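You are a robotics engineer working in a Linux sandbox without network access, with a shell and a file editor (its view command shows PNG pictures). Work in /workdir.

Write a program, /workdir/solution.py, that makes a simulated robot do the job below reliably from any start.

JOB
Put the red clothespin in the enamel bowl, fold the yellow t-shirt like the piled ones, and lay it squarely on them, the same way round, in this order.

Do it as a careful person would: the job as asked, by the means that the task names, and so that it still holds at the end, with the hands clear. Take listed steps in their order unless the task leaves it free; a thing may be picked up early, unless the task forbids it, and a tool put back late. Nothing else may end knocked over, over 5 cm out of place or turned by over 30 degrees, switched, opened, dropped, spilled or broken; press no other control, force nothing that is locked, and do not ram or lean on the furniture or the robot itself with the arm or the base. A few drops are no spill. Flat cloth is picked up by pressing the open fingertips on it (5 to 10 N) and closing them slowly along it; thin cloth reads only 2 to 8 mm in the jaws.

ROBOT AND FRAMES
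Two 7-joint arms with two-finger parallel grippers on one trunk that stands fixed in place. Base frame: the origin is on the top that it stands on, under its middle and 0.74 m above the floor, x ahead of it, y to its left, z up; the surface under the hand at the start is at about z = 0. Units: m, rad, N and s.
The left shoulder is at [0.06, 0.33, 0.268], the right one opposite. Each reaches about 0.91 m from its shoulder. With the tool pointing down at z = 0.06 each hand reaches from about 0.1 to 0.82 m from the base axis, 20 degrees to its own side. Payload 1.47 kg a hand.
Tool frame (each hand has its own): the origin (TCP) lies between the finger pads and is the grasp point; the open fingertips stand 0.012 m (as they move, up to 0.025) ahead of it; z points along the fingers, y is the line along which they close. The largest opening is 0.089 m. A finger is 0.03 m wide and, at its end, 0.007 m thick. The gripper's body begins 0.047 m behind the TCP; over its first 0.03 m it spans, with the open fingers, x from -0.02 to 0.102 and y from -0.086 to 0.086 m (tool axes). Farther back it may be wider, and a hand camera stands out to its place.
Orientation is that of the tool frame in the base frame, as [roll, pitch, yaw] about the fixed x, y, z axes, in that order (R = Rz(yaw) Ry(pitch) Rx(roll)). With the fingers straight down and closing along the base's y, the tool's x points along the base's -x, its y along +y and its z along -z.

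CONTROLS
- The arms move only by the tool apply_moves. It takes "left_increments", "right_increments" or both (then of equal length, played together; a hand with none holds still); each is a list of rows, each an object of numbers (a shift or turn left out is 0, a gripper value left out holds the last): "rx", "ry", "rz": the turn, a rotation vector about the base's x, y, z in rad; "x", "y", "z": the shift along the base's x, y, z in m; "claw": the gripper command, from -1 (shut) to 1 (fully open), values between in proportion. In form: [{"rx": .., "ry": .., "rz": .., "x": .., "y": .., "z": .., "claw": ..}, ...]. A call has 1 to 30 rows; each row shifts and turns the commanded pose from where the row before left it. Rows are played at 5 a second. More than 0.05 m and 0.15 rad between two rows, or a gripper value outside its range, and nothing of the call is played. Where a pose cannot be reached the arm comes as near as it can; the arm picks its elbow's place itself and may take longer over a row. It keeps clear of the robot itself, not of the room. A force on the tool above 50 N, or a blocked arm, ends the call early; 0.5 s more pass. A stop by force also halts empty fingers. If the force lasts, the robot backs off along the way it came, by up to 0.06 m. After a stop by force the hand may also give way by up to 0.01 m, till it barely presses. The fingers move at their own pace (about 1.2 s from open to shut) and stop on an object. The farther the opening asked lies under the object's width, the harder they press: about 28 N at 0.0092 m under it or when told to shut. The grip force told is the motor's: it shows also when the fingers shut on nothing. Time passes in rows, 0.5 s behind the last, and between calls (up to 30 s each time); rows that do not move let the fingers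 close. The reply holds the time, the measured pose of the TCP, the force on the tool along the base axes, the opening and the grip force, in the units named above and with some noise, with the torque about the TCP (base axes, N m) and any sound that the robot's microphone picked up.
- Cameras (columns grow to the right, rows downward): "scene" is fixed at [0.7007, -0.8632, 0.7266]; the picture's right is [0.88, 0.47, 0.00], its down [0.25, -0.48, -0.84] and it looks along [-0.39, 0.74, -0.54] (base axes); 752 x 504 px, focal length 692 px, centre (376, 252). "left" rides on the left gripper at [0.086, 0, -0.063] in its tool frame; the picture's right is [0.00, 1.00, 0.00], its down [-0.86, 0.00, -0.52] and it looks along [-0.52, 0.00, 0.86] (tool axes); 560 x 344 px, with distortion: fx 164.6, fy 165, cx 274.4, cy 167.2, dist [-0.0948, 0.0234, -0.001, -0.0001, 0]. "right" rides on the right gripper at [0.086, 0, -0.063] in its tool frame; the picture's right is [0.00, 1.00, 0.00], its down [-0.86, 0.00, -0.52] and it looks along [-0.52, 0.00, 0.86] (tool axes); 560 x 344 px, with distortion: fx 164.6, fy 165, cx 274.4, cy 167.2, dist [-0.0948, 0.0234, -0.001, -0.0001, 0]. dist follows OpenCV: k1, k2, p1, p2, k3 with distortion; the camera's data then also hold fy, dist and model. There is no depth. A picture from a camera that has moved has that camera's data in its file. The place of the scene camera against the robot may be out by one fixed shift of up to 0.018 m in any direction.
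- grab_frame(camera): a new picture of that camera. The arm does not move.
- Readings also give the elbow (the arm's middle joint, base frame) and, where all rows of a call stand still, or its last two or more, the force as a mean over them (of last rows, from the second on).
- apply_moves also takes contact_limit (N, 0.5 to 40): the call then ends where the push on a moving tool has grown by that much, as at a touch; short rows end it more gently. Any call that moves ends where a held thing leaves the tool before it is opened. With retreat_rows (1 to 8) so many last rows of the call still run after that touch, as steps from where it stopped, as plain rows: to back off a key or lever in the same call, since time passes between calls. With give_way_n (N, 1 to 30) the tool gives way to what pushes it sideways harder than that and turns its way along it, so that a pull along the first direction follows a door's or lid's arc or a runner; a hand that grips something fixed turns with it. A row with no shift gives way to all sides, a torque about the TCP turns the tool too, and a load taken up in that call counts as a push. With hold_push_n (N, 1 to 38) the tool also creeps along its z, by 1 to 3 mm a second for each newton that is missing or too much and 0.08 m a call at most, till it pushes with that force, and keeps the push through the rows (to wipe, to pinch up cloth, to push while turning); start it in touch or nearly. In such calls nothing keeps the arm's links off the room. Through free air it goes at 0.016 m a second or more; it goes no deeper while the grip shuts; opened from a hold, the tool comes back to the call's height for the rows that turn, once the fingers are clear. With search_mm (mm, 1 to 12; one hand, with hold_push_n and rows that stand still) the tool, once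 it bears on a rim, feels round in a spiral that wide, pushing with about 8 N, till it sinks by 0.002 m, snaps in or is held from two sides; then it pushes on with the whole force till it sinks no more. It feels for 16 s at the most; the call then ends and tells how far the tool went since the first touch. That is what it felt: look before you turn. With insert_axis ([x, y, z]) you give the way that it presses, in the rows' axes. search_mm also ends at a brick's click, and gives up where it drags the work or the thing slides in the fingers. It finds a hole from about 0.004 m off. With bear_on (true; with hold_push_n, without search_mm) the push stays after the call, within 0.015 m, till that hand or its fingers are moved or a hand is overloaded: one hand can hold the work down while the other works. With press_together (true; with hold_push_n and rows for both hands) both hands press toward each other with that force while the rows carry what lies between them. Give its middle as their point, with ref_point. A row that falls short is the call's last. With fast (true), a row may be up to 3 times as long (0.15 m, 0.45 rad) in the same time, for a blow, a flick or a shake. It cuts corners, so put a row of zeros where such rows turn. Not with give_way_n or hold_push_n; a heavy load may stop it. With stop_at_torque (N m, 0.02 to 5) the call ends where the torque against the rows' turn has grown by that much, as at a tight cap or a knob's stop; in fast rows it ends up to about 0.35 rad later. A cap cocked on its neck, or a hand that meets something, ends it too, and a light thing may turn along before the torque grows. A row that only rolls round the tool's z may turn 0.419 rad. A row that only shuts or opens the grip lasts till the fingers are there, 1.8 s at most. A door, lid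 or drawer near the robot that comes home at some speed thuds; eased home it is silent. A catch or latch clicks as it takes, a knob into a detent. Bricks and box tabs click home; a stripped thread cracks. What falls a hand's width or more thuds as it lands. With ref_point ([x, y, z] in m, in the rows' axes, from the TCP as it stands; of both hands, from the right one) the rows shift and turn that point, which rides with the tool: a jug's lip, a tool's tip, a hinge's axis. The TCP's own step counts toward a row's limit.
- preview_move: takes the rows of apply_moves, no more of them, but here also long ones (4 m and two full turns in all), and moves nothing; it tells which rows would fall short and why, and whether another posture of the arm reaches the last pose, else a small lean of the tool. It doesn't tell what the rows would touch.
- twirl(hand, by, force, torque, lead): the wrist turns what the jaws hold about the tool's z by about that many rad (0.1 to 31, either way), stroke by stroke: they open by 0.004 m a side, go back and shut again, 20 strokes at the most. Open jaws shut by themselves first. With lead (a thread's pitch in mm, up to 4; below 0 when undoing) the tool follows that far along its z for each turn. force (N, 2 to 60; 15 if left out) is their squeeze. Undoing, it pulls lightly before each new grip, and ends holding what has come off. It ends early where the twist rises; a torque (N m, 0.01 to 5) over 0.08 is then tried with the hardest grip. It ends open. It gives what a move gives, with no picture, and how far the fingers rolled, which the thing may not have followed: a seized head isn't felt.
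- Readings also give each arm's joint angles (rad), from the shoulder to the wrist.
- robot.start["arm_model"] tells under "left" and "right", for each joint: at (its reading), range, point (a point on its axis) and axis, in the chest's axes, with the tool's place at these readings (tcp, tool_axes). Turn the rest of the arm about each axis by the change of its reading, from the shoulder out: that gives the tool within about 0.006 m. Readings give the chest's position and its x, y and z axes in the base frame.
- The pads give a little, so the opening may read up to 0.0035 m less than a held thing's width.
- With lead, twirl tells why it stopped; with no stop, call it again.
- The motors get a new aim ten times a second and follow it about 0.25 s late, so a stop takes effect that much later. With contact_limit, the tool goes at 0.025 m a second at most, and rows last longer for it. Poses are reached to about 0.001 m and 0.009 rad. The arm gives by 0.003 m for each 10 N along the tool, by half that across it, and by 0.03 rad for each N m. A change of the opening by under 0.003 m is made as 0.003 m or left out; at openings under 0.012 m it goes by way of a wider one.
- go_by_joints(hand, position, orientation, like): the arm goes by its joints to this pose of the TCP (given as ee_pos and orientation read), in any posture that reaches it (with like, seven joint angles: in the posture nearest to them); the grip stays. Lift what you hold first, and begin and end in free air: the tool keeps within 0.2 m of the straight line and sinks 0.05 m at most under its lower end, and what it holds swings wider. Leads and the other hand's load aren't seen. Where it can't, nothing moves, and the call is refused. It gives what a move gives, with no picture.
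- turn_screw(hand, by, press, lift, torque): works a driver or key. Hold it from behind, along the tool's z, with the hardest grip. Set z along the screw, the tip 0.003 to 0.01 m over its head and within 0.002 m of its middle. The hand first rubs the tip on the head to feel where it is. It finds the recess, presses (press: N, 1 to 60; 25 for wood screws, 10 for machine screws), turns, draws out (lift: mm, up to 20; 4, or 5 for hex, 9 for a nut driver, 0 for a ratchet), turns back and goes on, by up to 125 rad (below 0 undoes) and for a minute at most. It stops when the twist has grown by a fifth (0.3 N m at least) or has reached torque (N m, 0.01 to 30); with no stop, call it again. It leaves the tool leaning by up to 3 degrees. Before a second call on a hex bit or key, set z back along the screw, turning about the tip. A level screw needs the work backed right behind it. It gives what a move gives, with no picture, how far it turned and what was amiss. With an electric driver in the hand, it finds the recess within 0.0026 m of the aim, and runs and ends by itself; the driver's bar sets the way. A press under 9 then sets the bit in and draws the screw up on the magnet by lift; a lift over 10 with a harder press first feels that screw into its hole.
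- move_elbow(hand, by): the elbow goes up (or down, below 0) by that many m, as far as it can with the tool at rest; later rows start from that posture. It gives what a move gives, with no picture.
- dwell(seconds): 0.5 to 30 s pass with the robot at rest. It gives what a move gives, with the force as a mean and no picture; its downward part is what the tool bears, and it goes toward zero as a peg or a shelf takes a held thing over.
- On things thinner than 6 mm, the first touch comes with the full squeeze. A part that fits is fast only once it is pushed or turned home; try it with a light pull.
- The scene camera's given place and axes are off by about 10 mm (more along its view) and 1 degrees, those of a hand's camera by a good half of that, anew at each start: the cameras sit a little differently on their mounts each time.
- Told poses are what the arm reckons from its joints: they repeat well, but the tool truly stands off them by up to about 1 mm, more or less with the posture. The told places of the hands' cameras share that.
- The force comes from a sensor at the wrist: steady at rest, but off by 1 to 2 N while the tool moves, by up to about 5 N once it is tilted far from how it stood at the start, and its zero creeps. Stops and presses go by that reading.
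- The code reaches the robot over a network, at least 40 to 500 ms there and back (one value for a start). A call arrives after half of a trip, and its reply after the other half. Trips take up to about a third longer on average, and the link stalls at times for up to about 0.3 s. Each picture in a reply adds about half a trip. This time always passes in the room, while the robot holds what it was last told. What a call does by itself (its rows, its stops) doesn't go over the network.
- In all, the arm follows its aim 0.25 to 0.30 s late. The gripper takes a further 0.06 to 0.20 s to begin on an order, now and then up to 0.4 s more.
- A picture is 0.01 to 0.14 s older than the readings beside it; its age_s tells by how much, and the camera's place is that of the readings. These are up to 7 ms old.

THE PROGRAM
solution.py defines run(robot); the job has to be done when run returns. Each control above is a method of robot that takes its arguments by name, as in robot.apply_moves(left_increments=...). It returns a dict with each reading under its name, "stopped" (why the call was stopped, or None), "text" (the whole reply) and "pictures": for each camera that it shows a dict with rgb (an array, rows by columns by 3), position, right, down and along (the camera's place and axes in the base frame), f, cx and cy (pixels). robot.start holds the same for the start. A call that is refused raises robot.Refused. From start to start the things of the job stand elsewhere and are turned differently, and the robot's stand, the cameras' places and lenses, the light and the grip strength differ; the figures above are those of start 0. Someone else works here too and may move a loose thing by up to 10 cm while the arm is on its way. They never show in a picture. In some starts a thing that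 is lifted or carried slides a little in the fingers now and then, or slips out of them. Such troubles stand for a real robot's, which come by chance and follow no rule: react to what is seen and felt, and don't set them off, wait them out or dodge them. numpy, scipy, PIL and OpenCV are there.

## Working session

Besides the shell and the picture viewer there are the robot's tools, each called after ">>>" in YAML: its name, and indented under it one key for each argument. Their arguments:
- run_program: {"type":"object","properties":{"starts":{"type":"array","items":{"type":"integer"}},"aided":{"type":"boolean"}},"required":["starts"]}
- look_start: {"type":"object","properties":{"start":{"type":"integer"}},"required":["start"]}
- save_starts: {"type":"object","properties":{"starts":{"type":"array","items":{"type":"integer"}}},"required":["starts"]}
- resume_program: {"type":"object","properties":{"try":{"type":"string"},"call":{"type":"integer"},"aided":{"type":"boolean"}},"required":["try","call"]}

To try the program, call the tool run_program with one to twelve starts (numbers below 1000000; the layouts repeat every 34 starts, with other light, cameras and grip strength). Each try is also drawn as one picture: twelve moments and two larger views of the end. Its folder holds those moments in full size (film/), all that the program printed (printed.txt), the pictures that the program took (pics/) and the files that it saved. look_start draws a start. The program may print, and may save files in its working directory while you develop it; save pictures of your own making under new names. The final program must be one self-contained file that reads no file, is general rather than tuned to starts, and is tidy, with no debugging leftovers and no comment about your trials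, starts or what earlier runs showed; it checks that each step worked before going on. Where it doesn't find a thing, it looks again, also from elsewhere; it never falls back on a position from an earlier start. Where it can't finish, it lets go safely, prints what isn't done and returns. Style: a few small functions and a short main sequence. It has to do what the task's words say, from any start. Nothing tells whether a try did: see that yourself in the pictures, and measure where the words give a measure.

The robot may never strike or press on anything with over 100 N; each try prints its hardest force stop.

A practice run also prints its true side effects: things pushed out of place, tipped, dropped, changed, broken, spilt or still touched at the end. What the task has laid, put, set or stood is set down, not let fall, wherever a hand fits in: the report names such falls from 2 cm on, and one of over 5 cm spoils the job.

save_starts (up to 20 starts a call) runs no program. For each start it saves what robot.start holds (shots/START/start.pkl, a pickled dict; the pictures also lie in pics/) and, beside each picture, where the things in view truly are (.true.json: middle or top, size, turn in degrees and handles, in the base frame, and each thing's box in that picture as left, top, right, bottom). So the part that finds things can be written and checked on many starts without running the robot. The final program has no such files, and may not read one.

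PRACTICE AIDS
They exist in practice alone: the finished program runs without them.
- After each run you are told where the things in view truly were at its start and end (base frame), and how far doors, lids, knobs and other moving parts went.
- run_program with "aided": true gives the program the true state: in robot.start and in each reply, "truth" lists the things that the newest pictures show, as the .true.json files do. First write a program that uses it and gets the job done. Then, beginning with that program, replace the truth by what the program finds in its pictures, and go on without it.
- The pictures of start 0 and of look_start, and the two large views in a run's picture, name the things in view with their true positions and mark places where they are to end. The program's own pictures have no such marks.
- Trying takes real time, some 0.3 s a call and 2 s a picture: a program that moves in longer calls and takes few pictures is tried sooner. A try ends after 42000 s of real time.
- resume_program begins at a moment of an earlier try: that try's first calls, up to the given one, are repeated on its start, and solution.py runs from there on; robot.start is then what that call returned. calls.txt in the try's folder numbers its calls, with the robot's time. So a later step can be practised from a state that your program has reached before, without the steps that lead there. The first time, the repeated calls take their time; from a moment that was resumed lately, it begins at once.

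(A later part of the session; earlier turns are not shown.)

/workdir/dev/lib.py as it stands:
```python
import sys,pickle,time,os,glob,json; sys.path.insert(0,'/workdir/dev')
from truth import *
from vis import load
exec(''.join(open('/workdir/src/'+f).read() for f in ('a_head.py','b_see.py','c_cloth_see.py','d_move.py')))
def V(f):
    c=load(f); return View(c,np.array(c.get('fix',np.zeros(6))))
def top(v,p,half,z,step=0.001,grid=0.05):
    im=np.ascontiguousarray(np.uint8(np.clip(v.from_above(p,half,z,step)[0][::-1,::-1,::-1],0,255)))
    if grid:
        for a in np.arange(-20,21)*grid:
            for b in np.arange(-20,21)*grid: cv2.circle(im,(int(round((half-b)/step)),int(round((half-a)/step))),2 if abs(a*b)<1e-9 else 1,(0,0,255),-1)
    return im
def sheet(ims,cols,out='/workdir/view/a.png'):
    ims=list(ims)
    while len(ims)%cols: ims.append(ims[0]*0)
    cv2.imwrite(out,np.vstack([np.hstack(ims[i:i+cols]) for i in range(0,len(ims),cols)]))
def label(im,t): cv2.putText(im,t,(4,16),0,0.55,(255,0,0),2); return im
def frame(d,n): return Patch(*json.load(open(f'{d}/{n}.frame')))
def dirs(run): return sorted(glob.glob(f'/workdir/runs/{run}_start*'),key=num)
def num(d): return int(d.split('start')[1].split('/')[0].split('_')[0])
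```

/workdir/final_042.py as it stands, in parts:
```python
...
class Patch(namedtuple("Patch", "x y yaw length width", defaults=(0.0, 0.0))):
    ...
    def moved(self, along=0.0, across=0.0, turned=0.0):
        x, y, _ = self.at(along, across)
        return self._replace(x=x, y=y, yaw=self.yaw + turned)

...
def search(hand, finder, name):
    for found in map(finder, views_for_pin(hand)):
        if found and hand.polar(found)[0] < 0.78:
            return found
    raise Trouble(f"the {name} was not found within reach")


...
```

>>> run_program:
  starts: [180,181,182,183,184,185,186,187,188,189,190,191]
  aided: false

```text
start 180: the program ran to its end; ended at 239 s after 116 calls; force stops 0; side effects: none; picture: runs/042_start180/film.png
truly, at the start (base frame, m): red clothespin middle [0.145, 0.207, 0.008], turned -177.0 degrees; enamel bowl middle [0.5, 0.143, 0.025], turned -88.0 degrees; yellow t-shirt middle [0.431, -0.179, 0.002], its own corners (two of the hem, then the upper outer ends) [[0.162, -0.274, 0.002], [0.255, 0.045, 0.002], [0.611, 0.032, 0.003], [0.471, -0.453, 0.003]], the middle of its top edge [0.626, -0.235, 0.002], 100% lying open; green clothespin middle [0.488, 0.142, 0.012], turned 88.0 degrees; blue clothespin middle [0.512, 0.143, 0.012], turned -80.0 degrees
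truly, at the end (base frame, m): red clothespin middle [0.496, 0.142, 0.028], turned -9.0 degrees; enamel bowl middle [0.5, 0.143, 0.025], turned -88.0 degrees; yellow t-shirt middle [0.32, -0.636, 0.055], its own corners (two of the hem, then the upper outer ends) [[0.431, -0.635, 0.054], [0.364, -0.718, 0.051], [0.346, -0.655, 0.053], [0.326, -0.681, 0.051]], the middle of its top edge [0.43, -0.677, 0.043], 27% lying open
The t-shirt lies within 1.1 cm of the pile's size and edges.

start 181: the program ran to its end; ended at 257 s after 115 calls; force stops 0; side effects: none; picture: runs/042_start181/film.png
truly, at the start (base frame, m): red clothespin middle [0.124, 0.069, 0.008], turned -15.0 degrees; enamel bowl middle [0.184, 0.198, 0.025], turned -147.0 degrees; yellow t-shirt middle [0.406, -0.114, 0.002], its own corners (two of the hem, then the upper outer ends) [[0.359, -0.396, 0.002], [0.124, -0.16, 0.002], [0.31, 0.145, 0.003], [0.665, -0.213, 0.003]], the middle of its top edge [0.55, 0.028, 0.002], 100% lying open; blue clothespin middle [0.191, 0.188, 0.012], turned -139.0 degrees; green clothespin middle [0.178, 0.208, 0.012], turned 29.0 degrees
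truly, at the end (base frame, m): red clothespin middle [0.186, 0.198, 0.028], turned -81.0 degrees; enamel bowl middle [0.184, 0.198, 0.025], turned -147.0 degrees; yellow t-shirt middle [0.636, -0.466, 0.055], its own corners (two of the hem, then the upper outer ends) [[0.62, -0.376, 0.051], [0.705, -0.409, 0.05], [0.603, -0.422, 0.063], [0.656, -0.435, 0.046]], the middle of its top edge [0.658, -0.344, 0.043], 29% lying open; blue clothespin middle [0.191, 0.188, 0.012], turned -139.0 degrees; green clothespin middle [0.178, 0.208, 0.012], turned 29.0 degrees
The t-shirt lies within 1.3 cm of the pile's size and edges.

start 182: the program ran to its end; ended at 209 s after 112 calls; force stops 0; side effects: none; picture: runs/042_start182/film.png
truly, at the start (base frame, m): red clothespin middle [0.215, 0.127, 0.008], turned 52.0 degrees; enamel bowl middle [0.172, -0.045, 0.025], turned 68.0 degrees; yellow t-shirt middle [0.51, -0.163, 0.002], its own corners (two of the hem, then the upper outer ends) [[0.465, -0.445, 0.002], [0.229, -0.211, 0.002], [0.411, 0.096, 0.003], [0.77, -0.259, 0.003]], the middle of its top edge [0.653, -0.019, 0.002], 100% lying open; green clothespin middle [0.184, -0.05, 0.012], turned -116.0 degrees; blue clothespin middle [0.161, -0.041, 0.012], turned 76.0 degrees; folded blue t-shirt middle [0.749, -0.492, 0.031], turned -29.0 degrees; folded green t-shirt middle [0.758, -0.482, 0.01], turned -31.0 degrees
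truly, at the end (base frame, m): red clothespin middle [0.177, -0.041, 0.028], turned 152.0 degrees; enamel bowl middle [0.172, -0.045, 0.025], turned 68.0 degrees; yellow t-shirt middle [0.743, -0.504, 0.054], its own corners (two of the hem, then the upper outer ends) [[0.745, -0.398, 0.053], [0.826, -0.464, 0.049], [0.722, -0.452, 0.06], [0.798, -0.5, 0.058]], the middle of its top edge [0.797, -0.392, 0.043], 29% lying open
The t-shirt lies within 0.9 cm of the pile's size and edges.

start 183: the program ran to its end; ended at 221 s after 119 calls; force stops 0; side effects: none; picture: runs/042_start183/film.png
truly, at the start (base frame, m): red clothespin middle [0.215, 0.086, 0.008], turned 36.0 degrees; enamel bowl middle [0.295, 0.233, 0.025], turned 98.0 degrees; yellow t-shirt middle [0.446, -0.167, 0.002], its own corners (two of the hem, then the upper outer ends) [[0.401, -0.449, 0.002], [0.164, -0.214, 0.002], [0.347, 0.092, 0.003], [0.706, -0.263, 0.003]], the middle of its top edge [0.588, -0.023, 0.002], 100% lying open; green clothespin middle [0.307, 0.234, 0.012], turned -86.0 degrees; blue clothespin middle [0.283, 0.231, 0.012], turned 106.0 degrees
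truly, at the end (base frame, m): red clothespin middle [0.296, 0.233, 0.028], turned 173.0 degrees; enamel bowl middle [0.295, 0.233, 0.025], turned 98.0 degrees; yellow t-shirt middle [0.657, -0.533, 0.054], its own corners (two of the hem, then the upper outer ends) [[0.72, -0.453, 0.052], [0.731, -0.551, 0.047], [0.692, -0.516, 0.051], [0.705, -0.554, 0.056]], the middle of its top edge [0.764, -0.463, 0.039], 29% lying open; blue clothespin middle [0.283, 0.231, 0.012], turned 106.0 degrees; green clothespin middle [0.307, 0.234, 0.012], turned -86.0 degrees
The t-shirt lies within 1.7 cm of the pile's size and edges.

start 184: the program ran to its end; ended at 234 s after 110 calls; force stops 0; side effects: none; picture: runs/042_start184/film.png
truly, at the start (base frame, m): red clothespin middle [0.19, 0.053, 0.008], turned 43.0 degrees; enamel bowl middle [0.292, 0.211, 0.025], turned -25.0 degrees; yellow t-shirt middle [0.461, -0.174, 0.002], its own corners (two of the hem, then the upper outer ends) [[0.428, -0.457, 0.002], [0.182, -0.232, 0.002], [0.352, 0.081, 0.003], [0.725, -0.259, 0.003]], the middle of its top edge [0.598, -0.024, 0.002], 100% lying open; green clothespin middle [0.287, 0.2, 0.012], turned 151.0 degrees; blue clothespin middle [0.297, 0.222, 0.012], turned -17.0 degrees
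truly, at the end (base frame, m): red clothespin middle [0.298, 0.205, 0.028], turned 57.0 degrees; enamel bowl middle [0.292, 0.211, 0.025], turned -25.0 degrees; yellow t-shirt middle [0.711, -0.482, 0.054], its own corners (two of the hem, then the upper outer ends) [[0.741, -0.39, 0.056], [0.805, -0.484, 0.048], [0.724, -0.429, 0.053], [0.76, -0.496, 0.047]], the middle of its top edge [0.805, -0.401, 0.045], 29% lying open; green clothespin middle [0.287, 0.2, 0.012], turned 151.0 degrees; blue clothespin middle [0.297, 0.222, 0.012], turned -17.0 degrees
The t-shirt lies within 1.5 cm of the pile's size and edges.

start 185: the program ran to its end; ended at 279 s after 135 calls; force stops 0; side effects: none; picture: runs/042_start185/film.png
truly, at the start (base frame, m): red clothespin middle [0.197, 0.077, 0.008], turned -71.0 degrees; enamel bowl middle [0.322, 0.204, 0.025], turned -117.0 degrees; yellow t-shirt middle [0.484, -0.153, 0.002], its own corners (two of the hem, then the upper outer ends) [[0.438, -0.434, 0.002], [0.202, -0.199, 0.002], [0.387, 0.107, 0.003], [0.743, -0.25, 0.003]], the middle of its top edge [0.627, -0.009, 0.002], 100% lying open; blue clothespin middle [0.333, 0.199, 0.012], turned -109.0 degrees; green clothespin middle [0.312, 0.21, 0.012], turned 59.0 degrees
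truly, at the end (base frame, m): red clothespin middle [0.326, 0.207, 0.028], turned -33.0 degrees; enamel bowl middle [0.322, 0.204, 0.025], turned -117.0 degrees; yellow t-shirt middle [0.706, -0.481, 0.054], its own corners (two of the hem, then the upper outer ends) [[0.78, -0.407, 0.051], [0.768, -0.525, 0.05], [0.726, -0.423, 0.058], [0.739, -0.488, 0.048]], the middle of its top edge [0.823, -0.428, 0.042], 29% lying open; green clothespin middle [0.312, 0.21, 0.012], turned 59.0 degrees; blue clothespin middle [0.333, 0.199, 0.012], turned -109.0 degrees
The t-shirt lies within 2.2 cm of the pile's size and edges.

start 186: the program ran to its end; ended at 192 s after 107 calls; force stops 0; side effects: none; picture: runs/042_start186/film.png
truly, at the start (base frame, m): red clothespin middle [0.199, 0.316, 0.008], turned 79.0 degrees; enamel bowl middle [0.473, 0.37, 0.025], turned -21.0 degrees; yellow t-shirt middle [0.364, -0.104, 0.002], its own corners (two of the hem, then the upper outer ends) [[0.114, -0.241, 0.002], [0.154, 0.089, 0.002], [0.508, 0.133, 0.003], [0.448, -0.368, 0.003]], the middle of its top edge [0.565, -0.128, 0.002], 100% lying open; blue clothespin middle [0.478, 0.381, 0.012], turned -13.0 degrees; green clothespin middle [0.469, 0.359, 0.012], turned 155.0 degrees
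truly, at the end (base frame, m): red clothespin middle [0.479, 0.368, 0.028], turned 63.0 degrees; enamel bowl middle [0.473, 0.37, 0.025], turned -21.0 degrees; yellow t-shirt middle [0.298, -0.489, 0.054], its own corners (two of the hem, then the upper outer ends) [[0.361, -0.403, 0.053], [0.409, -0.49, 0.055], [0.299, -0.453, 0.051], [0.319, -0.48, 0.046]], the middle of its top edge [0.391, -0.428, 0.046], 27% lying open
The t-shirt lies within 1.1 cm of the pile's size and edges.

start 187: the simulator could not run this start; take another

start 188: the program ran to its end; ended at 199 s after 113 calls; force stops 0; side effects: none; picture: runs/042_start188/film.png
truly, at the start (base frame, m): red clothespin middle [0.253, -0.064, 0.008], turned 46.0 degrees; enamel bowl middle [0.216, 0.164, 0.025], turned 163.0 degrees; yellow t-shirt middle [0.469, -0.185, 0.002], its own corners (two of the hem, then the upper outer ends) [[0.405, -0.463, 0.002], [0.185, -0.212, 0.002], [0.389, 0.081, 0.003], [0.721, -0.299, 0.003]], the middle of its top edge [0.622, -0.051, 0.002], 100% lying open; green clothespin middle [0.22, 0.176, 0.012], turned -21.0 degrees; blue clothespin middle [0.213, 0.153, 0.012], turned 171.0 degrees; folded blue t-shirt middle [0.648, -0.485, 0.031], turned -58.0 degrees; folded green t-shirt middle [0.662, -0.489, 0.01], turned -61.0 degrees
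truly, at the end (base frame, m): red clothespin middle [0.216, 0.164, 0.028], turned 74.0 degrees; enamel bowl middle [0.216, 0.164, 0.025], turned 163.0 degrees; yellow t-shirt middle [0.639, -0.495, 0.053], its own corners (two of the hem, then the upper outer ends) [[0.707, -0.406, 0.056], [0.753, -0.498, 0.051], [0.641, -0.441, 0.054], [0.682, -0.512, 0.047]], the middle of its top edge [0.732, -0.44, 0.047], 27% lying open; green clothespin middle [0.22, 0.176, 0.012], turned -21.0 degrees; blue clothespin middle [0.213, 0.153, 0.012], turned 171.0 degrees
The t-shirt lies within 0.7 cm of the pile's size and edges.

start 189: the program ran to its end; ended at 266 s after 117 calls; force stops 0; side effects: none; picture: runs/042_start189/film.png
truly, at the start (base frame, m): red clothespin middle [0.152, -0.012, 0.008], turned 70.0 degrees; enamel bowl middle [0.308, 0.015, 0.025], turned 179.0 degrees; yellow t-shirt middle [0.384, -0.25, 0.002], its own corners (two of the hem, then the upper outer ends) [[0.153, -0.417, 0.002], [0.153, -0.084, 0.002], [0.499, 0.002, 0.003], [0.499, -0.502, 0.003]], the middle of its top edge [0.587, -0.25, 0.002], 100% lying open; blue clothespin middle [0.308, 0.003, 0.012], turned -173.0 degrees; green clothespin middle [0.308, 0.027, 0.012], turned -5.0 degrees; folded blue t-shirt middle [0.267, -0.59, 0.031], turned -75.0 degrees; folded green t-shirt middle [0.28, -0.588, 0.01], turned -78.0 degrees
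truly, at the end (base frame, m): red clothespin middle [0.301, 0.012, 0.028], turned -95.0 degrees; enamel bowl middle [0.308, 0.015, 0.025], turned 179.0 degrees; yellow t-shirt middle [0.247, -0.597, 0.054], its own corners (two of the hem, then the upper outer ends) [[0.318, -0.528, 0.047], [0.317, -0.628, 0.048], [0.276, -0.545, 0.053], [0.281, -0.627, 0.048]], the middle of its top edge [0.366, -0.565, 0.043], 29% lying open; folded blue t-shirt middle [0.267, -0.59, 0.031], turned -75.0 degrees
The t-shirt lies within 1.4 cm of the pile's size and edges.

start 190: the program ran to its end; ended at 267 s after 132 calls; force stops 0; side effects: none; picture: runs/042_start190/film.png
truly, at the start (base frame, m): red clothespin middle [0.2, 0.012, 0.008], turned -146.0 degrees; enamel bowl middle [0.227, 0.272, 0.025], turned 105.0 degrees; yellow t-shirt middle [0.504, -0.158, 0.002], its own corners (two of the hem, then the upper outer ends) [[0.456, -0.44, 0.002], [0.222, -0.202, 0.002], [0.408, 0.102, 0.003], [0.762, -0.258, 0.003]], the middle of its top edge [0.648, -0.016, 0.002], 100% lying open; green clothespin middle [0.239, 0.276, 0.012], turned -79.0 degrees; blue clothespin middle [0.216, 0.269, 0.012], turned 113.0 degrees
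truly, at the end (base frame, m): red clothespin middle [0.229, 0.274, 0.028], turned -168.0 degrees; enamel bowl middle [0.227, 0.272, 0.025], turned 105.0 degrees; yellow t-shirt middle [0.675, -0.565, 0.054], its own corners (two of the hem, then the upper outer ends) [[0.69, -0.481, 0.048], [0.705, -0.568, 0.047], [0.66, -0.516, 0.053], [0.714, -0.548, 0.05]], the middle of its top edge [0.728, -0.452, 0.043], 29% lying open; blue clothespin middle [0.216, 0.269, 0.012], turned 113.0 degrees; green clothespin middle [0.239, 0.275, 0.012], turned -79.0 degrees
The t-shirt lies within 1.6 cm of the pile's size and edges.

start 191: the program ran to its end; ended at 228 s after 118 calls; force stops 0; side effects: none; picture: runs/042_start191/film.png
truly, at the start (base frame, m): red clothespin middle [0.307, 0.171, 0.008], turned -33.0 degrees; enamel bowl middle [0.477, 0.181, 0.025], turned -158.0 degrees; yellow t-shirt middle [0.384, -0.2, 0.002], its own corners (two of the hem, then the upper outer ends) [[0.153, -0.367, 0.002], [0.153, -0.034, 0.002], [0.499, 0.052, 0.003], [0.499, -0.452, 0.003]], the middle of its top edge [0.587, -0.2, 0.002], 100% lying open; green clothespin middle [0.472, 0.192, 0.012], turned 18.0 degrees; blue clothespin middle [0.481, 0.169, 0.012], turned -150.0 degrees; folded blue t-shirt middle [0.237, -0.518, 0.031], turned -95.0 degrees; folded green t-shirt middle [0.246, -0.532, 0.01], turned -98.0 degrees
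truly, at the end (base frame, m): red clothespin middle [0.483, 0.183, 0.028], turned -75.0 degrees; enamel bowl middle [0.477, 0.181, 0.025], turned -158.0 degrees; yellow t-shirt middle [0.219, -0.512, 0.054], its own corners (two of the hem, then the upper outer ends) [[0.322, -0.462, 0.045], [0.247, -0.549, 0.052], [0.259, -0.467, 0.054], [0.242, -0.517, 0.047]], the middle of its top edge [0.344, -0.51, 0.043], 28% lying open
The t-shirt lies within 1.1 cm of the pile's size and edges.
```

```bash
cd /workdir; python3 dev/endview.py 042 | sed 's/mount.*pile/pile/'
```

```text
180 pile [ 0.325 -0.64 ] -26 [0.21  0.178] packet [  5   1 213 180 178] 2
181 pile [ 0.636 -0.459] 77 [0.21  0.178] packet [  4  -2 221 183 178] 2
182 pile [ 0.746 -0.496] 62 [0.21  0.178] packet [  3   0 219 183 180] 0
183 pile [ 0.661 -0.536] 26 [0.211 0.177] packet [  8   6 222 182 174] 2
184 pile [ 0.714 -0.482] 36 [0.21  0.178] packet [  5   0 221 185 178] 3
185 pile [ 0.714 -0.49 ] 16 [0.21  0.176] packet [  6  12 225 178 171] 4
186 pile [ 0.299 -0.489] 34 [0.21  0.178] packet [  7   0 209 184 184] -2
188 pile [ 0.646 -0.488] 32 [0.211 0.178] packet [ -1  -3 210 185 188] 0
189 pile [ 0.263 -0.592] 16 [0.209 0.177] packet [ -5  -2 223 183 182] 0
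190 pile [ 0.689 -0.554] 58 [0.211 0.178] packet [ -4   8 223 179 171] 4
191 pile [ 0.235 -0.515] -4 [0.21  0.177] packet [  0   4 220 181 176] 2
```

View /workdir/view/a.png

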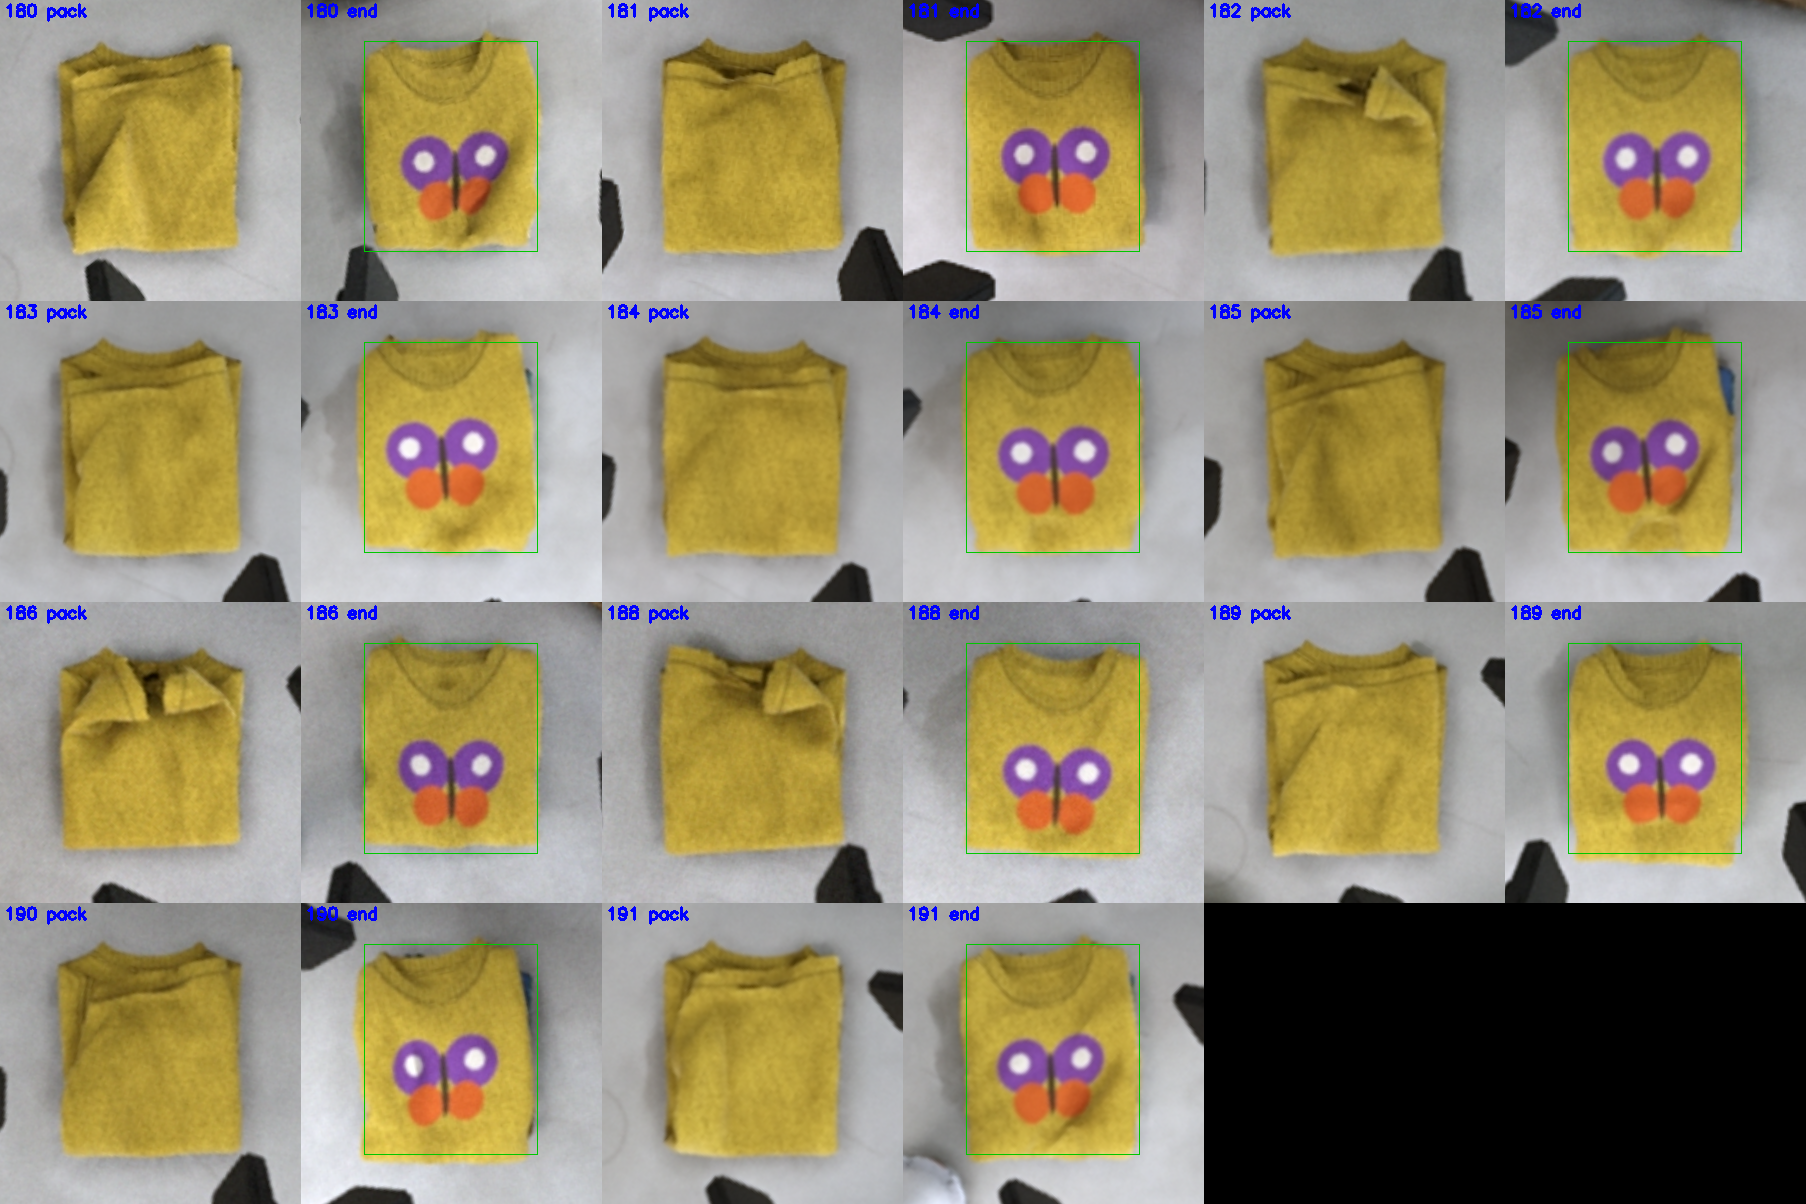

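```bash
cd /workdir; ls runs/042_start187 2>&1 | head; cat > /tmp/v.py <<'EOF'
exec(open('/workdir/dev/lib.py').read())
import re
ims=[]
for d in dirs('038'):
    z=re.search(r'pack z(\d+)',open(d+'/printed.txt').read()).group(1)
    im=top(V(d+'/strip.png'),frame(d,'strip2').moved(0.08),0.12,0.004,0.0008,grid=0)[:301,:301].copy()
    g=cv2.cvtColor(im,cv2.COLOR_BGR2GRAY).astype(np.float32); m=np.median(g[100:200,100:200]); im=cv2.cvtColor(np.uint8(np.clip((cv2.GaussianBlur(g,(0,0),1.2)-m)*4+128,0,255)),cv2.COLOR_GRAY2BGR)
    for v in(-0.015,0.015): cv2.line(im,(int(150-v/0.0008),255),(int(150-v/0.0008),275),(0,0,255),1)
    ims.append(label(im,f'{num(d)} z{z}'))
sheet(ims,6)
EOF
python3 /tmp/v.py
```

```text
pics
printed.txt
solution.py
```

View /workdir/view/a.png

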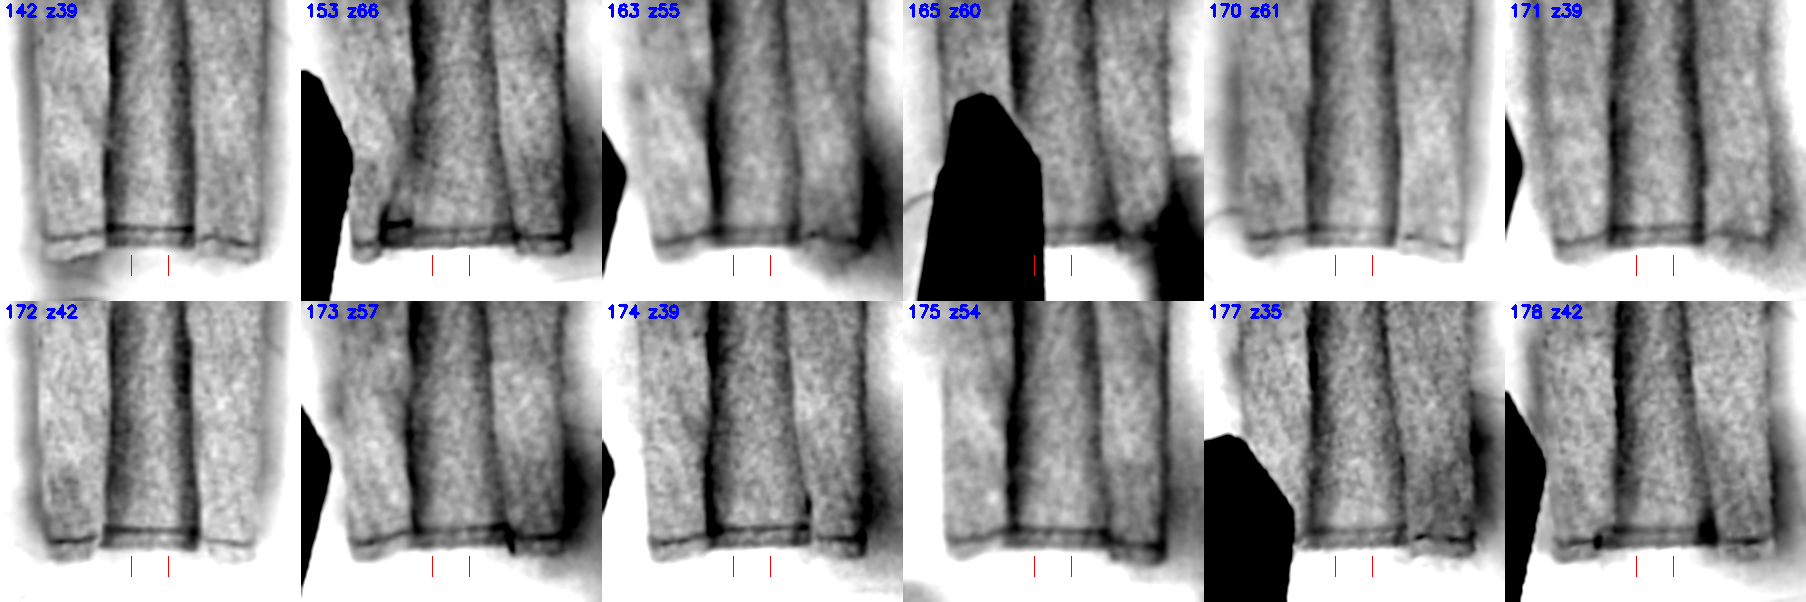

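```bash
cd /workdir; cat runs/042_start187/printed.txt; ls -la --time-style=full-iso runs/042_start187/pics | tail -3; ls runs/042_start187/pics | wc -l; ls -la --time-style=full-iso runs/027_start142/pics | tail -2; cmp solution.py final_042.py && echo final
```

```text
-rw-r--r-- 1 agent agent 209235 1970-01-01 00:00:00.000000000 +0000 094_right.png
-rw-r--r-- 1 agent agent    282 1970-01-01 00:00:00.000000000 +0000 101_right.json
-rw-r--r-- 1 agent agent 219812 1970-01-01 00:00:00.000000000 +0000 101_right.png
52
-rw-r--r-- 1 agent agent    280 1970-01-01 00:00:00.000000000 +0000 092_right.json
-rw-r--r-- 1 agent agent 232858 1970-01-01 00:00:00.000000000 +0000 092_right.png
final
```

>>> run_program:
  starts: [221,192,193,194,195,196,197,198,199,200,201,202]
  aided: false

```text
start 221: the program ran to its end; ended at 205 s after 118 calls; force stops 0; side effects: none; picture: runs/043_start221/film.png
truly, at the start (base frame, m): red clothespin middle [0.326, 0.204, 0.008], turned 105.0 degrees; enamel bowl middle [0.465, 0.169, 0.025], turned -129.0 degrees; yellow t-shirt middle [0.397, -0.205, 0.002], its own corners (two of the hem, then the upper outer ends) [[0.161, -0.365, 0.002], [0.171, -0.032, 0.002], [0.519, 0.044, 0.003], [0.504, -0.461, 0.003]], the middle of its top edge [0.6, -0.211, 0.002], 100% lying open; green clothespin middle [0.455, 0.177, 0.012], turned 47.0 degrees; blue clothespin middle [0.474, 0.161, 0.012], turned -121.0 degrees
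truly, at the end (base frame, m): red clothespin middle [0.469, 0.171, 0.028], turned 137.0 degrees; enamel bowl middle [0.465, 0.169, 0.025], turned -129.0 degrees; yellow t-shirt middle [0.241, -0.552, 0.054], its own corners (two of the hem, then the upper outer ends) [[0.291, -0.523, 0.051], [0.32, -0.592, 0.047], [0.272, -0.505, 0.058], [0.283, -0.584, 0.048]], the middle of its top edge [0.361, -0.532, 0.048], 28% lying open; folded blue t-shirt middle [0.253, -0.546, 0.031], turned -82.0 degrees
The t-shirt lies within 1.3 cm of the pile's size and edges.

start 192: the program ran to its end; ended at 243 s after 121 calls; force stops 0; side effects: none; picture: runs/043_start192/film.png
truly, at the start (base frame, m): red clothespin middle [0.583, 0.169, 0.008], turned -166.0 degrees; enamel bowl middle [0.343, 0.036, 0.025], turned -112.0 degrees; yellow t-shirt middle [0.384, -0.3, 0.002], its own corners (two of the hem, then the upper outer ends) [[0.153, -0.467, 0.002], [0.153, -0.134, 0.002], [0.499, -0.048, 0.003], [0.499, -0.552, 0.003]], the middle of its top edge [0.587, -0.3, 0.002], 100% lying open; blue clothespin middle [0.354, 0.032, 0.012], turned -104.0 degrees; green clothespin middle [0.332, 0.041, 0.012], turned 64.0 degrees
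truly, at the end (base frame, m): red clothespin middle [0.342, 0.031, 0.028], turned 154.0 degrees; enamel bowl middle [0.343, 0.036, 0.025], turned -112.0 degrees; yellow t-shirt middle [0.356, -0.716, 0.054], its own corners (two of the hem, then the upper outer ends) [[0.455, -0.68, 0.052], [0.401, -0.788, 0.053], [0.402, -0.679, 0.058], [0.375, -0.753, 0.046]], the middle of its top edge [0.471, -0.75, 0.046], 28% lying open
The t-shirt lies within 0.8 cm of the pile's size and edges.

start 193: the program ran to its end; ended at 199 s after 113 calls; force stops 0; side effects: none; picture: runs/043_start193/film.png
truly, at the start (base frame, m): red clothespin middle [0.167, -0.077, 0.008], turned 160.0 degrees; enamel bowl middle [0.241, 0.155, 0.025], turned -98.0 degrees; yellow t-shirt middle [0.475, -0.195, 0.002], its own corners (two of the hem, then the upper outer ends) [[0.428, -0.477, 0.002], [0.194, -0.24, 0.002], [0.379, 0.065, 0.003], [0.735, -0.293, 0.003]], the middle of its top edge [0.619, -0.052, 0.002], 100% lying open; blue clothespin middle [0.252, 0.153, 0.012], turned -90.0 degrees; green clothespin middle [0.229, 0.157, 0.012], turned 78.0 degrees
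truly, at the end (base frame, m): red clothespin middle [0.239, 0.15, 0.028], turned -13.0 degrees; enamel bowl middle [0.241, 0.155, 0.025], turned -98.0 degrees; yellow t-shirt middle [0.674, -0.483, 0.053], its own corners (two of the hem, then the upper outer ends) [[0.746, -0.416, 0.05], [0.765, -0.512, 0.053], [0.699, -0.429, 0.055], [0.715, -0.519, 0.056]], the middle of its top edge [0.792, -0.455, 0.043], 29% lying open; blue clothespin middle [0.252, 0.153, 0.012], turned -90.0 degrees; green clothespin middle [0.229, 0.157, 0.012], turned 78.0 degrees
The t-shirt lies within 1.2 cm of the pile's size and edges.

start 194: the program ran to its end; ended at 252 s after 121 calls; force stops 0; side effects: none; picture: runs/043_start194/film.png
truly, at the start (base frame, m): red clothespin middle [0.174, 0.26, 0.008], turned 31.0 degrees; enamel bowl middle [0.497, 0.259, 0.025], turned -62.0 degrees; yellow t-shirt middle [0.295, -0.113, 0.002], its own corners (two of the hem, then the upper outer ends) [[0.037, -0.235, 0.002], [0.097, 0.092, 0.002], [0.454, 0.114, 0.003], [0.362, -0.382, 0.003]], the middle of its top edge [0.494, -0.15, 0.002], 100% lying open; green clothespin middle [0.486, 0.253, 0.012], turned 114.0 degrees; blue clothespin middle [0.507, 0.264, 0.012], turned -54.0 degrees
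truly, at the end (base frame, m): red clothespin middle [0.497, 0.26, 0.028], turned 18.0 degrees; enamel bowl middle [0.497, 0.259, 0.025], turned -62.0 degrees; yellow t-shirt middle [0.187, -0.582, 0.054], its own corners (two of the hem, then the upper outer ends) [[0.272, -0.562, 0.047], [0.24, -0.632, 0.052], [0.237, -0.55, 0.056], [0.215, -0.594, 0.047]], the middle of its top edge [0.306, -0.608, 0.043], 29% lying open
The t-shirt lies within 1.3 cm of the pile's size and edges.

start 195: the program ran to its end; ended at 269 s after 132 calls; force stops 0; side effects: none; picture: runs/043_start195/film.png
truly, at the start (base frame, m): red clothespin middle [0.307, -0.06, 0.008], turned 7.0 degrees; enamel bowl middle [0.504, 0.168, 0.025], turned 28.0 degrees; yellow t-shirt middle [0.429, -0.305, 0.002], its own corners (two of the hem, then the upper outer ends) [[0.185, -0.452, 0.002], [0.212, -0.12, 0.002], [0.564, -0.062, 0.003], [0.523, -0.565, 0.003]], the middle of its top edge [0.631, -0.321, 0.002], 100% lying open; green clothespin middle [0.509, 0.157, 0.012], turned -156.0 degrees; blue clothespin middle [0.498, 0.178, 0.012], turned 36.0 degrees; folded blue t-shirt middle [0.316, -0.675, 0.031], turned -110.0 degrees; folded green t-shirt middle [0.322, -0.683, 0.01], turned -112.0 degrees
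truly, at the end (base frame, m): red clothespin middle [0.504, 0.162, 0.028], turned 113.0 degrees; enamel bowl middle [0.504, 0.168, 0.025], turned 28.0 degrees; yellow t-shirt middle [0.302, -0.664, 0.054], its own corners (two of the hem, then the upper outer ends) [[0.4, -0.646, 0.048], [0.326, -0.683, 0.052], [0.355, -0.644, 0.054], [0.319, -0.718, 0.053]], the middle of its top edge [0.415, -0.712, 0.046], 28% lying open
The t-shirt lies within 1.3 cm of the pile's size and edges.

start 196: the program ran to its end; ended at 224 s after 106 calls; force stops 0; side effects: none; picture: runs/043_start196/film.png
truly, at the start (base frame, m): red clothespin middle [0.114, 0.176, 0.008], turned -40.0 degrees; enamel bowl middle [0.315, 0.201, 0.025], turned -157.0 degrees; yellow t-shirt middle [0.419, -0.187, 0.002], its own corners (two of the hem, then the upper outer ends) [[0.443, -0.471, 0.002], [0.157, -0.3, 0.002], [0.261, 0.041, 0.003], [0.694, -0.218, 0.003]], the middle of its top edge [0.523, -0.013, 0.002], 100% lying open; blue clothespin middle [0.32, 0.189, 0.012], turned -149.0 degrees; green clothespin middle [0.31, 0.212, 0.012], turned 19.0 degrees
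truly, at the end (base frame, m): red clothespin middle [0.313, 0.201, 0.028], turned 108.0 degrees; enamel bowl middle [0.315, 0.201, 0.025], turned -157.0 degrees; yellow t-shirt middle [0.706, -0.541, 0.054], its own corners (two of the hem, then the upper outer ends) [[0.8, -0.468, 0.05], [0.786, -0.555, 0.056], [0.72, -0.493, 0.058], [0.745, -0.567, 0.05]], the middle of its top edge [0.813, -0.502, 0.045], 28% lying open; green clothespin middle [0.31, 0.212, 0.012], turned 19.0 degrees; blue clothespin middle [0.32, 0.189, 0.012], turned -149.0 degrees
The t-shirt lies within 0.9 cm of the pile's size and edges.

start 197: the program ran to its end; ended at 261 s after 141 calls; force stops 0; side effects: none; picture: runs/043_start197/film.png
truly, at the start (base frame, m): red clothespin middle [0.216, 0.102, 0.008], turned -65.0 degrees; enamel bowl middle [0.569, 0.172, 0.025], turned -128.0 degrees; yellow t-shirt middle [0.425, -0.22, 0.002], its own corners (two of the hem, then the upper outer ends) [[0.195, -0.388, 0.002], [0.192, -0.055, 0.002], [0.538, 0.033, 0.003], [0.542, -0.472, 0.003]], the middle of its top edge [0.628, -0.219, 0.002], 100% lying open; green clothespin middle [0.56, 0.18, 0.012], turned 48.0 degrees; blue clothespin middle [0.579, 0.165, 0.012], turned -120.0 degrees; folded blue t-shirt middle [0.319, -0.597, 0.031], turned -65.0 degrees
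truly, at the end (base frame, m): red clothespin middle [0.568, 0.178, 0.028], turned -37.0 degrees; enamel bowl middle [0.569, 0.172, 0.025], turned -128.0 degrees; yellow t-shirt middle [0.308, -0.597, 0.054], its own corners (two of the hem, then the upper outer ends) [[0.36, -0.524, 0.052], [0.371, -0.585, 0.054], [0.33, -0.559, 0.057], [0.334, -0.592, 0.053]], the middle of its top edge [0.411, -0.527, 0.043], 29% lying open; folded blue t-shirt middle [0.319, -0.597, 0.031], turned -65.0 degrees
The t-shirt lies within 1.8 cm of the pile's size and edges.

start 198: the program ran to its end; ended at 280 s after 141 calls; force stops 0; side effects: none; picture: runs/043_start198/film.png
truly, at the start (base frame, m): red clothespin middle [0.186, 0.206, 0.008], turned -12.0 degrees; enamel bowl middle [0.409, 0.405, 0.025], turned 70.0 degrees; yellow t-shirt middle [0.34, -0.067, 0.002], its own corners (two of the hem, then the upper outer ends) [[0.077, -0.177, 0.002], [0.152, 0.147, 0.002], [0.509, 0.152, 0.003], [0.395, -0.339, 0.003]], the middle of its top edge [0.537, -0.113, 0.002], 100% lying open; green clothespin middle [0.421, 0.401, 0.012], turned -114.0 degrees; blue clothespin middle [0.398, 0.409, 0.012], turned 78.0 degrees
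truly, at the end (base frame, m): red clothespin middle [0.41, 0.401, 0.028], turned 155.0 degrees; enamel bowl middle [0.409, 0.405, 0.025], turned 70.0 degrees; yellow t-shirt middle [0.305, -0.542, 0.055], its own corners (two of the hem, then the upper outer ends) [[0.426, -0.518, 0.05], [0.309, -0.577, 0.049], [0.341, -0.56, 0.059], [0.317, -0.598, 0.054]], the middle of its top edge [0.419, -0.589, 0.053], 27% lying open
The t-shirt lies within 1.5 cm of the pile's size and edges.

start 199: the program ran to its end; ended at 228 s after 118 calls; force stops 0; side effects: none; picture: runs/043_start199/film.png
truly, at the start (base frame, m): red clothespin middle [0.418, 0.226, 0.008], turned -71.0 degrees; enamel bowl middle [0.489, 0.389, 0.025], turned 136.0 degrees; yellow t-shirt middle [0.309, -0.082, 0.002], its own corners (two of the hem, then the upper outer ends) [[0.058, -0.218, 0.002], [0.101, 0.113, 0.002], [0.455, 0.154, 0.003], [0.39, -0.346, 0.002]], the middle of its top edge [0.51, -0.108, 0.002], 100% lying open; blue clothespin middle [0.481, 0.381, 0.012], turned 144.0 degrees; green clothespin middle [0.498, 0.398, 0.012], turned -48.0 degrees
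truly, at the end (base frame, m): red clothespin middle [0.49, 0.39, 0.028], turned -140.0 degrees; enamel bowl middle [0.489, 0.389, 0.025], turned 136.0 degrees; yellow t-shirt middle [0.252, -0.519, 0.054], its own corners (two of the hem, then the upper outer ends) [[0.349, -0.494, 0.05], [0.274, -0.547, 0.05], [0.299, -0.489, 0.057], [0.274, -0.569, 0.051]], the middle of its top edge [0.369, -0.548, 0.043], 28% lying open
The t-shirt lies within 1.2 cm of the pile's size and edges.

start 200: the program ran to its end; ended at 196 s after 113 calls; force stops 0; side effects: none; picture: runs/043_start200/film.png
truly, at the start (base frame, m): red clothespin middle [0.18, 0.113, 0.008], turned 52.0 degrees; enamel bowl middle [0.444, 0.162, 0.025], turned 24.0 degrees; yellow t-shirt middle [0.386, -0.219, 0.002], its own corners (two of the hem, then the upper outer ends) [[0.164, -0.398, 0.002], [0.146, -0.065, 0.002], [0.486, 0.039, 0.003], [0.515, -0.464, 0.003]], the middle of its top edge [0.589, -0.207, 0.002], 100% lying open; green clothespin middle [0.449, 0.151, 0.012], turned -160.0 degrees; blue clothespin middle [0.439, 0.172, 0.012], turned 32.0 degrees
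truly, at the end (base frame, m): red clothespin middle [0.445, 0.166, 0.028], turned 109.0 degrees; enamel bowl middle [0.444, 0.162, 0.025], turned 24.0 degrees; yellow t-shirt middle [0.328, -0.646, 0.055], its own corners (two of the hem, then the upper outer ends) [[0.396, -0.576, 0.056], [0.437, -0.675, 0.048], [0.349, -0.605, 0.053], [0.356, -0.646, 0.049]], the middle of its top edge [0.44, -0.609, 0.043], 28% lying open
The t-shirt lies within 1.0 cm of the pile's size and edges.

start 201: the program ran to its end; ended at 233 s after 120 calls; force stops 0; side effects: none; picture: runs/043_start201/film.png
truly, at the start (base frame, m): red clothespin middle [0.317, 0.237, 0.008], turned 171.0 degrees; enamel bowl middle [0.168, 0.5, 0.025], turned 102.0 degrees; yellow t-shirt middle [0.368, -0.015, 0.002], its own corners (two of the hem, then the upper outer ends) [[0.135, -0.18, 0.002], [0.138, 0.153, 0.002], [0.485, 0.236, 0.003], [0.481, -0.268, 0.003]], the middle of its top edge [0.571, -0.016, 0.002], 100% lying open; green clothespin middle [0.18, 0.502, 0.012], turned -82.0 degrees; blue clothespin middle [0.157, 0.497, 0.012], turned 110.0 degrees
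truly, at the end (base frame, m): red clothespin middle [0.171, 0.509, 0.028], turned -173.0 degrees; enamel bowl middle [0.168, 0.5, 0.025], turned 102.0 degrees; yellow t-shirt middle [0.338, -0.432, 0.054], its own corners (two of the hem, then the upper outer ends) [[0.383, -0.34, 0.048], [0.412, -0.432, 0.048], [0.343, -0.377, 0.053], [0.375, -0.451, 0.049]], the middle of its top edge [0.442, -0.367, 0.043], 30% lying open; folded blue t-shirt middle [0.346, -0.419, 0.031], turned -57.0 degrees; folded green t-shirt middle [0.358, -0.423, 0.01], turned -59.0 degrees
The t-shirt lies within 1.4 cm of the pile's size and edges.

start 202: the program ran to its end; ended at 182 s after 106 calls; force stops 0; side effects: none; picture: runs/043_start202/film.png
truly, at the start (base frame, m): red clothespin middle [0.277, 0.337, 0.008], turned -8.0 degrees; enamel bowl middle [0.474, 0.224, 0.025], turned -128.0 degrees; yellow t-shirt middle [0.418, -0.17, 0.002], its own corners (two of the hem, then the upper outer ends) [[0.189, -0.34, 0.002], [0.184, -0.007, 0.002], [0.529, 0.084, 0.003], [0.537, -0.42, 0.003]], the middle of its top edge [0.621, -0.167, 0.002], 100% lying open; blue clothespin middle [0.484, 0.217, 0.012], turned -120.0 degrees; green clothespin middle [0.465, 0.231, 0.012], turned 48.0 degrees
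truly, at the end (base frame, m): red clothespin middle [0.475, 0.226, 0.028], turned -44.0 degrees; enamel bowl middle [0.474, 0.224, 0.025], turned -128.0 degrees; yellow t-shirt middle [0.339, -0.614, 0.055], its own corners (two of the hem, then the upper outer ends) [[0.391, -0.538, 0.056], [0.436, -0.625, 0.054], [0.349, -0.562, 0.061], [0.365, -0.607, 0.047]], the middle of its top edge [0.443, -0.555, 0.043], 28% lying open; folded blue t-shirt middle [0.346, -0.608, 0.031], turned -65.0 degrees
The t-shirt lies within 0.7 cm of the pile's size and edges.
```

```bash
cd /workdir; python3 dev/endview.py 043 | sed 's/mount.*pile/pile/'
```

```text
192 pile [ 0.362 -0.718] -16 [0.21  0.179] packet [  3  -1 219 181 178] 0
193 pile [ 0.681 -0.476] 14 [0.21  0.177] packet [  1  -7 220 185 184] 0
194 pile [ 0.194 -0.584] -10 [0.21  0.177] packet [  2   1 220 183 173] -4
195 pile [ 0.314 -0.675] -20 [0.21  0.178] packet [ -1   7 223 181 172] 0
196 pile [ 0.717 -0.535] 18 [0.21  0.177] packet [ -1  -3 212 183 182] -2
197 pile [ 0.316 -0.599] 25 [0.209 0.177] packet [  5   6 221 179 171] 4
198 pile [ 0.314 -0.548] -26 [0.21  0.177] packet [  4   4 222 173 169] 3
199 pile [ 0.263 -0.526] -16 [0.211 0.178] packet [  2   4 219 179 175] 4
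200 pile [ 0.332 -0.643] 18 [0.21  0.178] packet [  4  -2 216 181 180] -2
201 pile [ 0.344 -0.422] 34 [0.211 0.179] packet [  1  -8 222 187 188] -1
202 pile [ 0.343 -0.611] 26 [0.211 0.178] packet [  4  -4 217 183 180] 0
221 pile [ 0.249 -0.547] 8 [0.21  0.178] packet [  3  -5 223 181 180] 0
```

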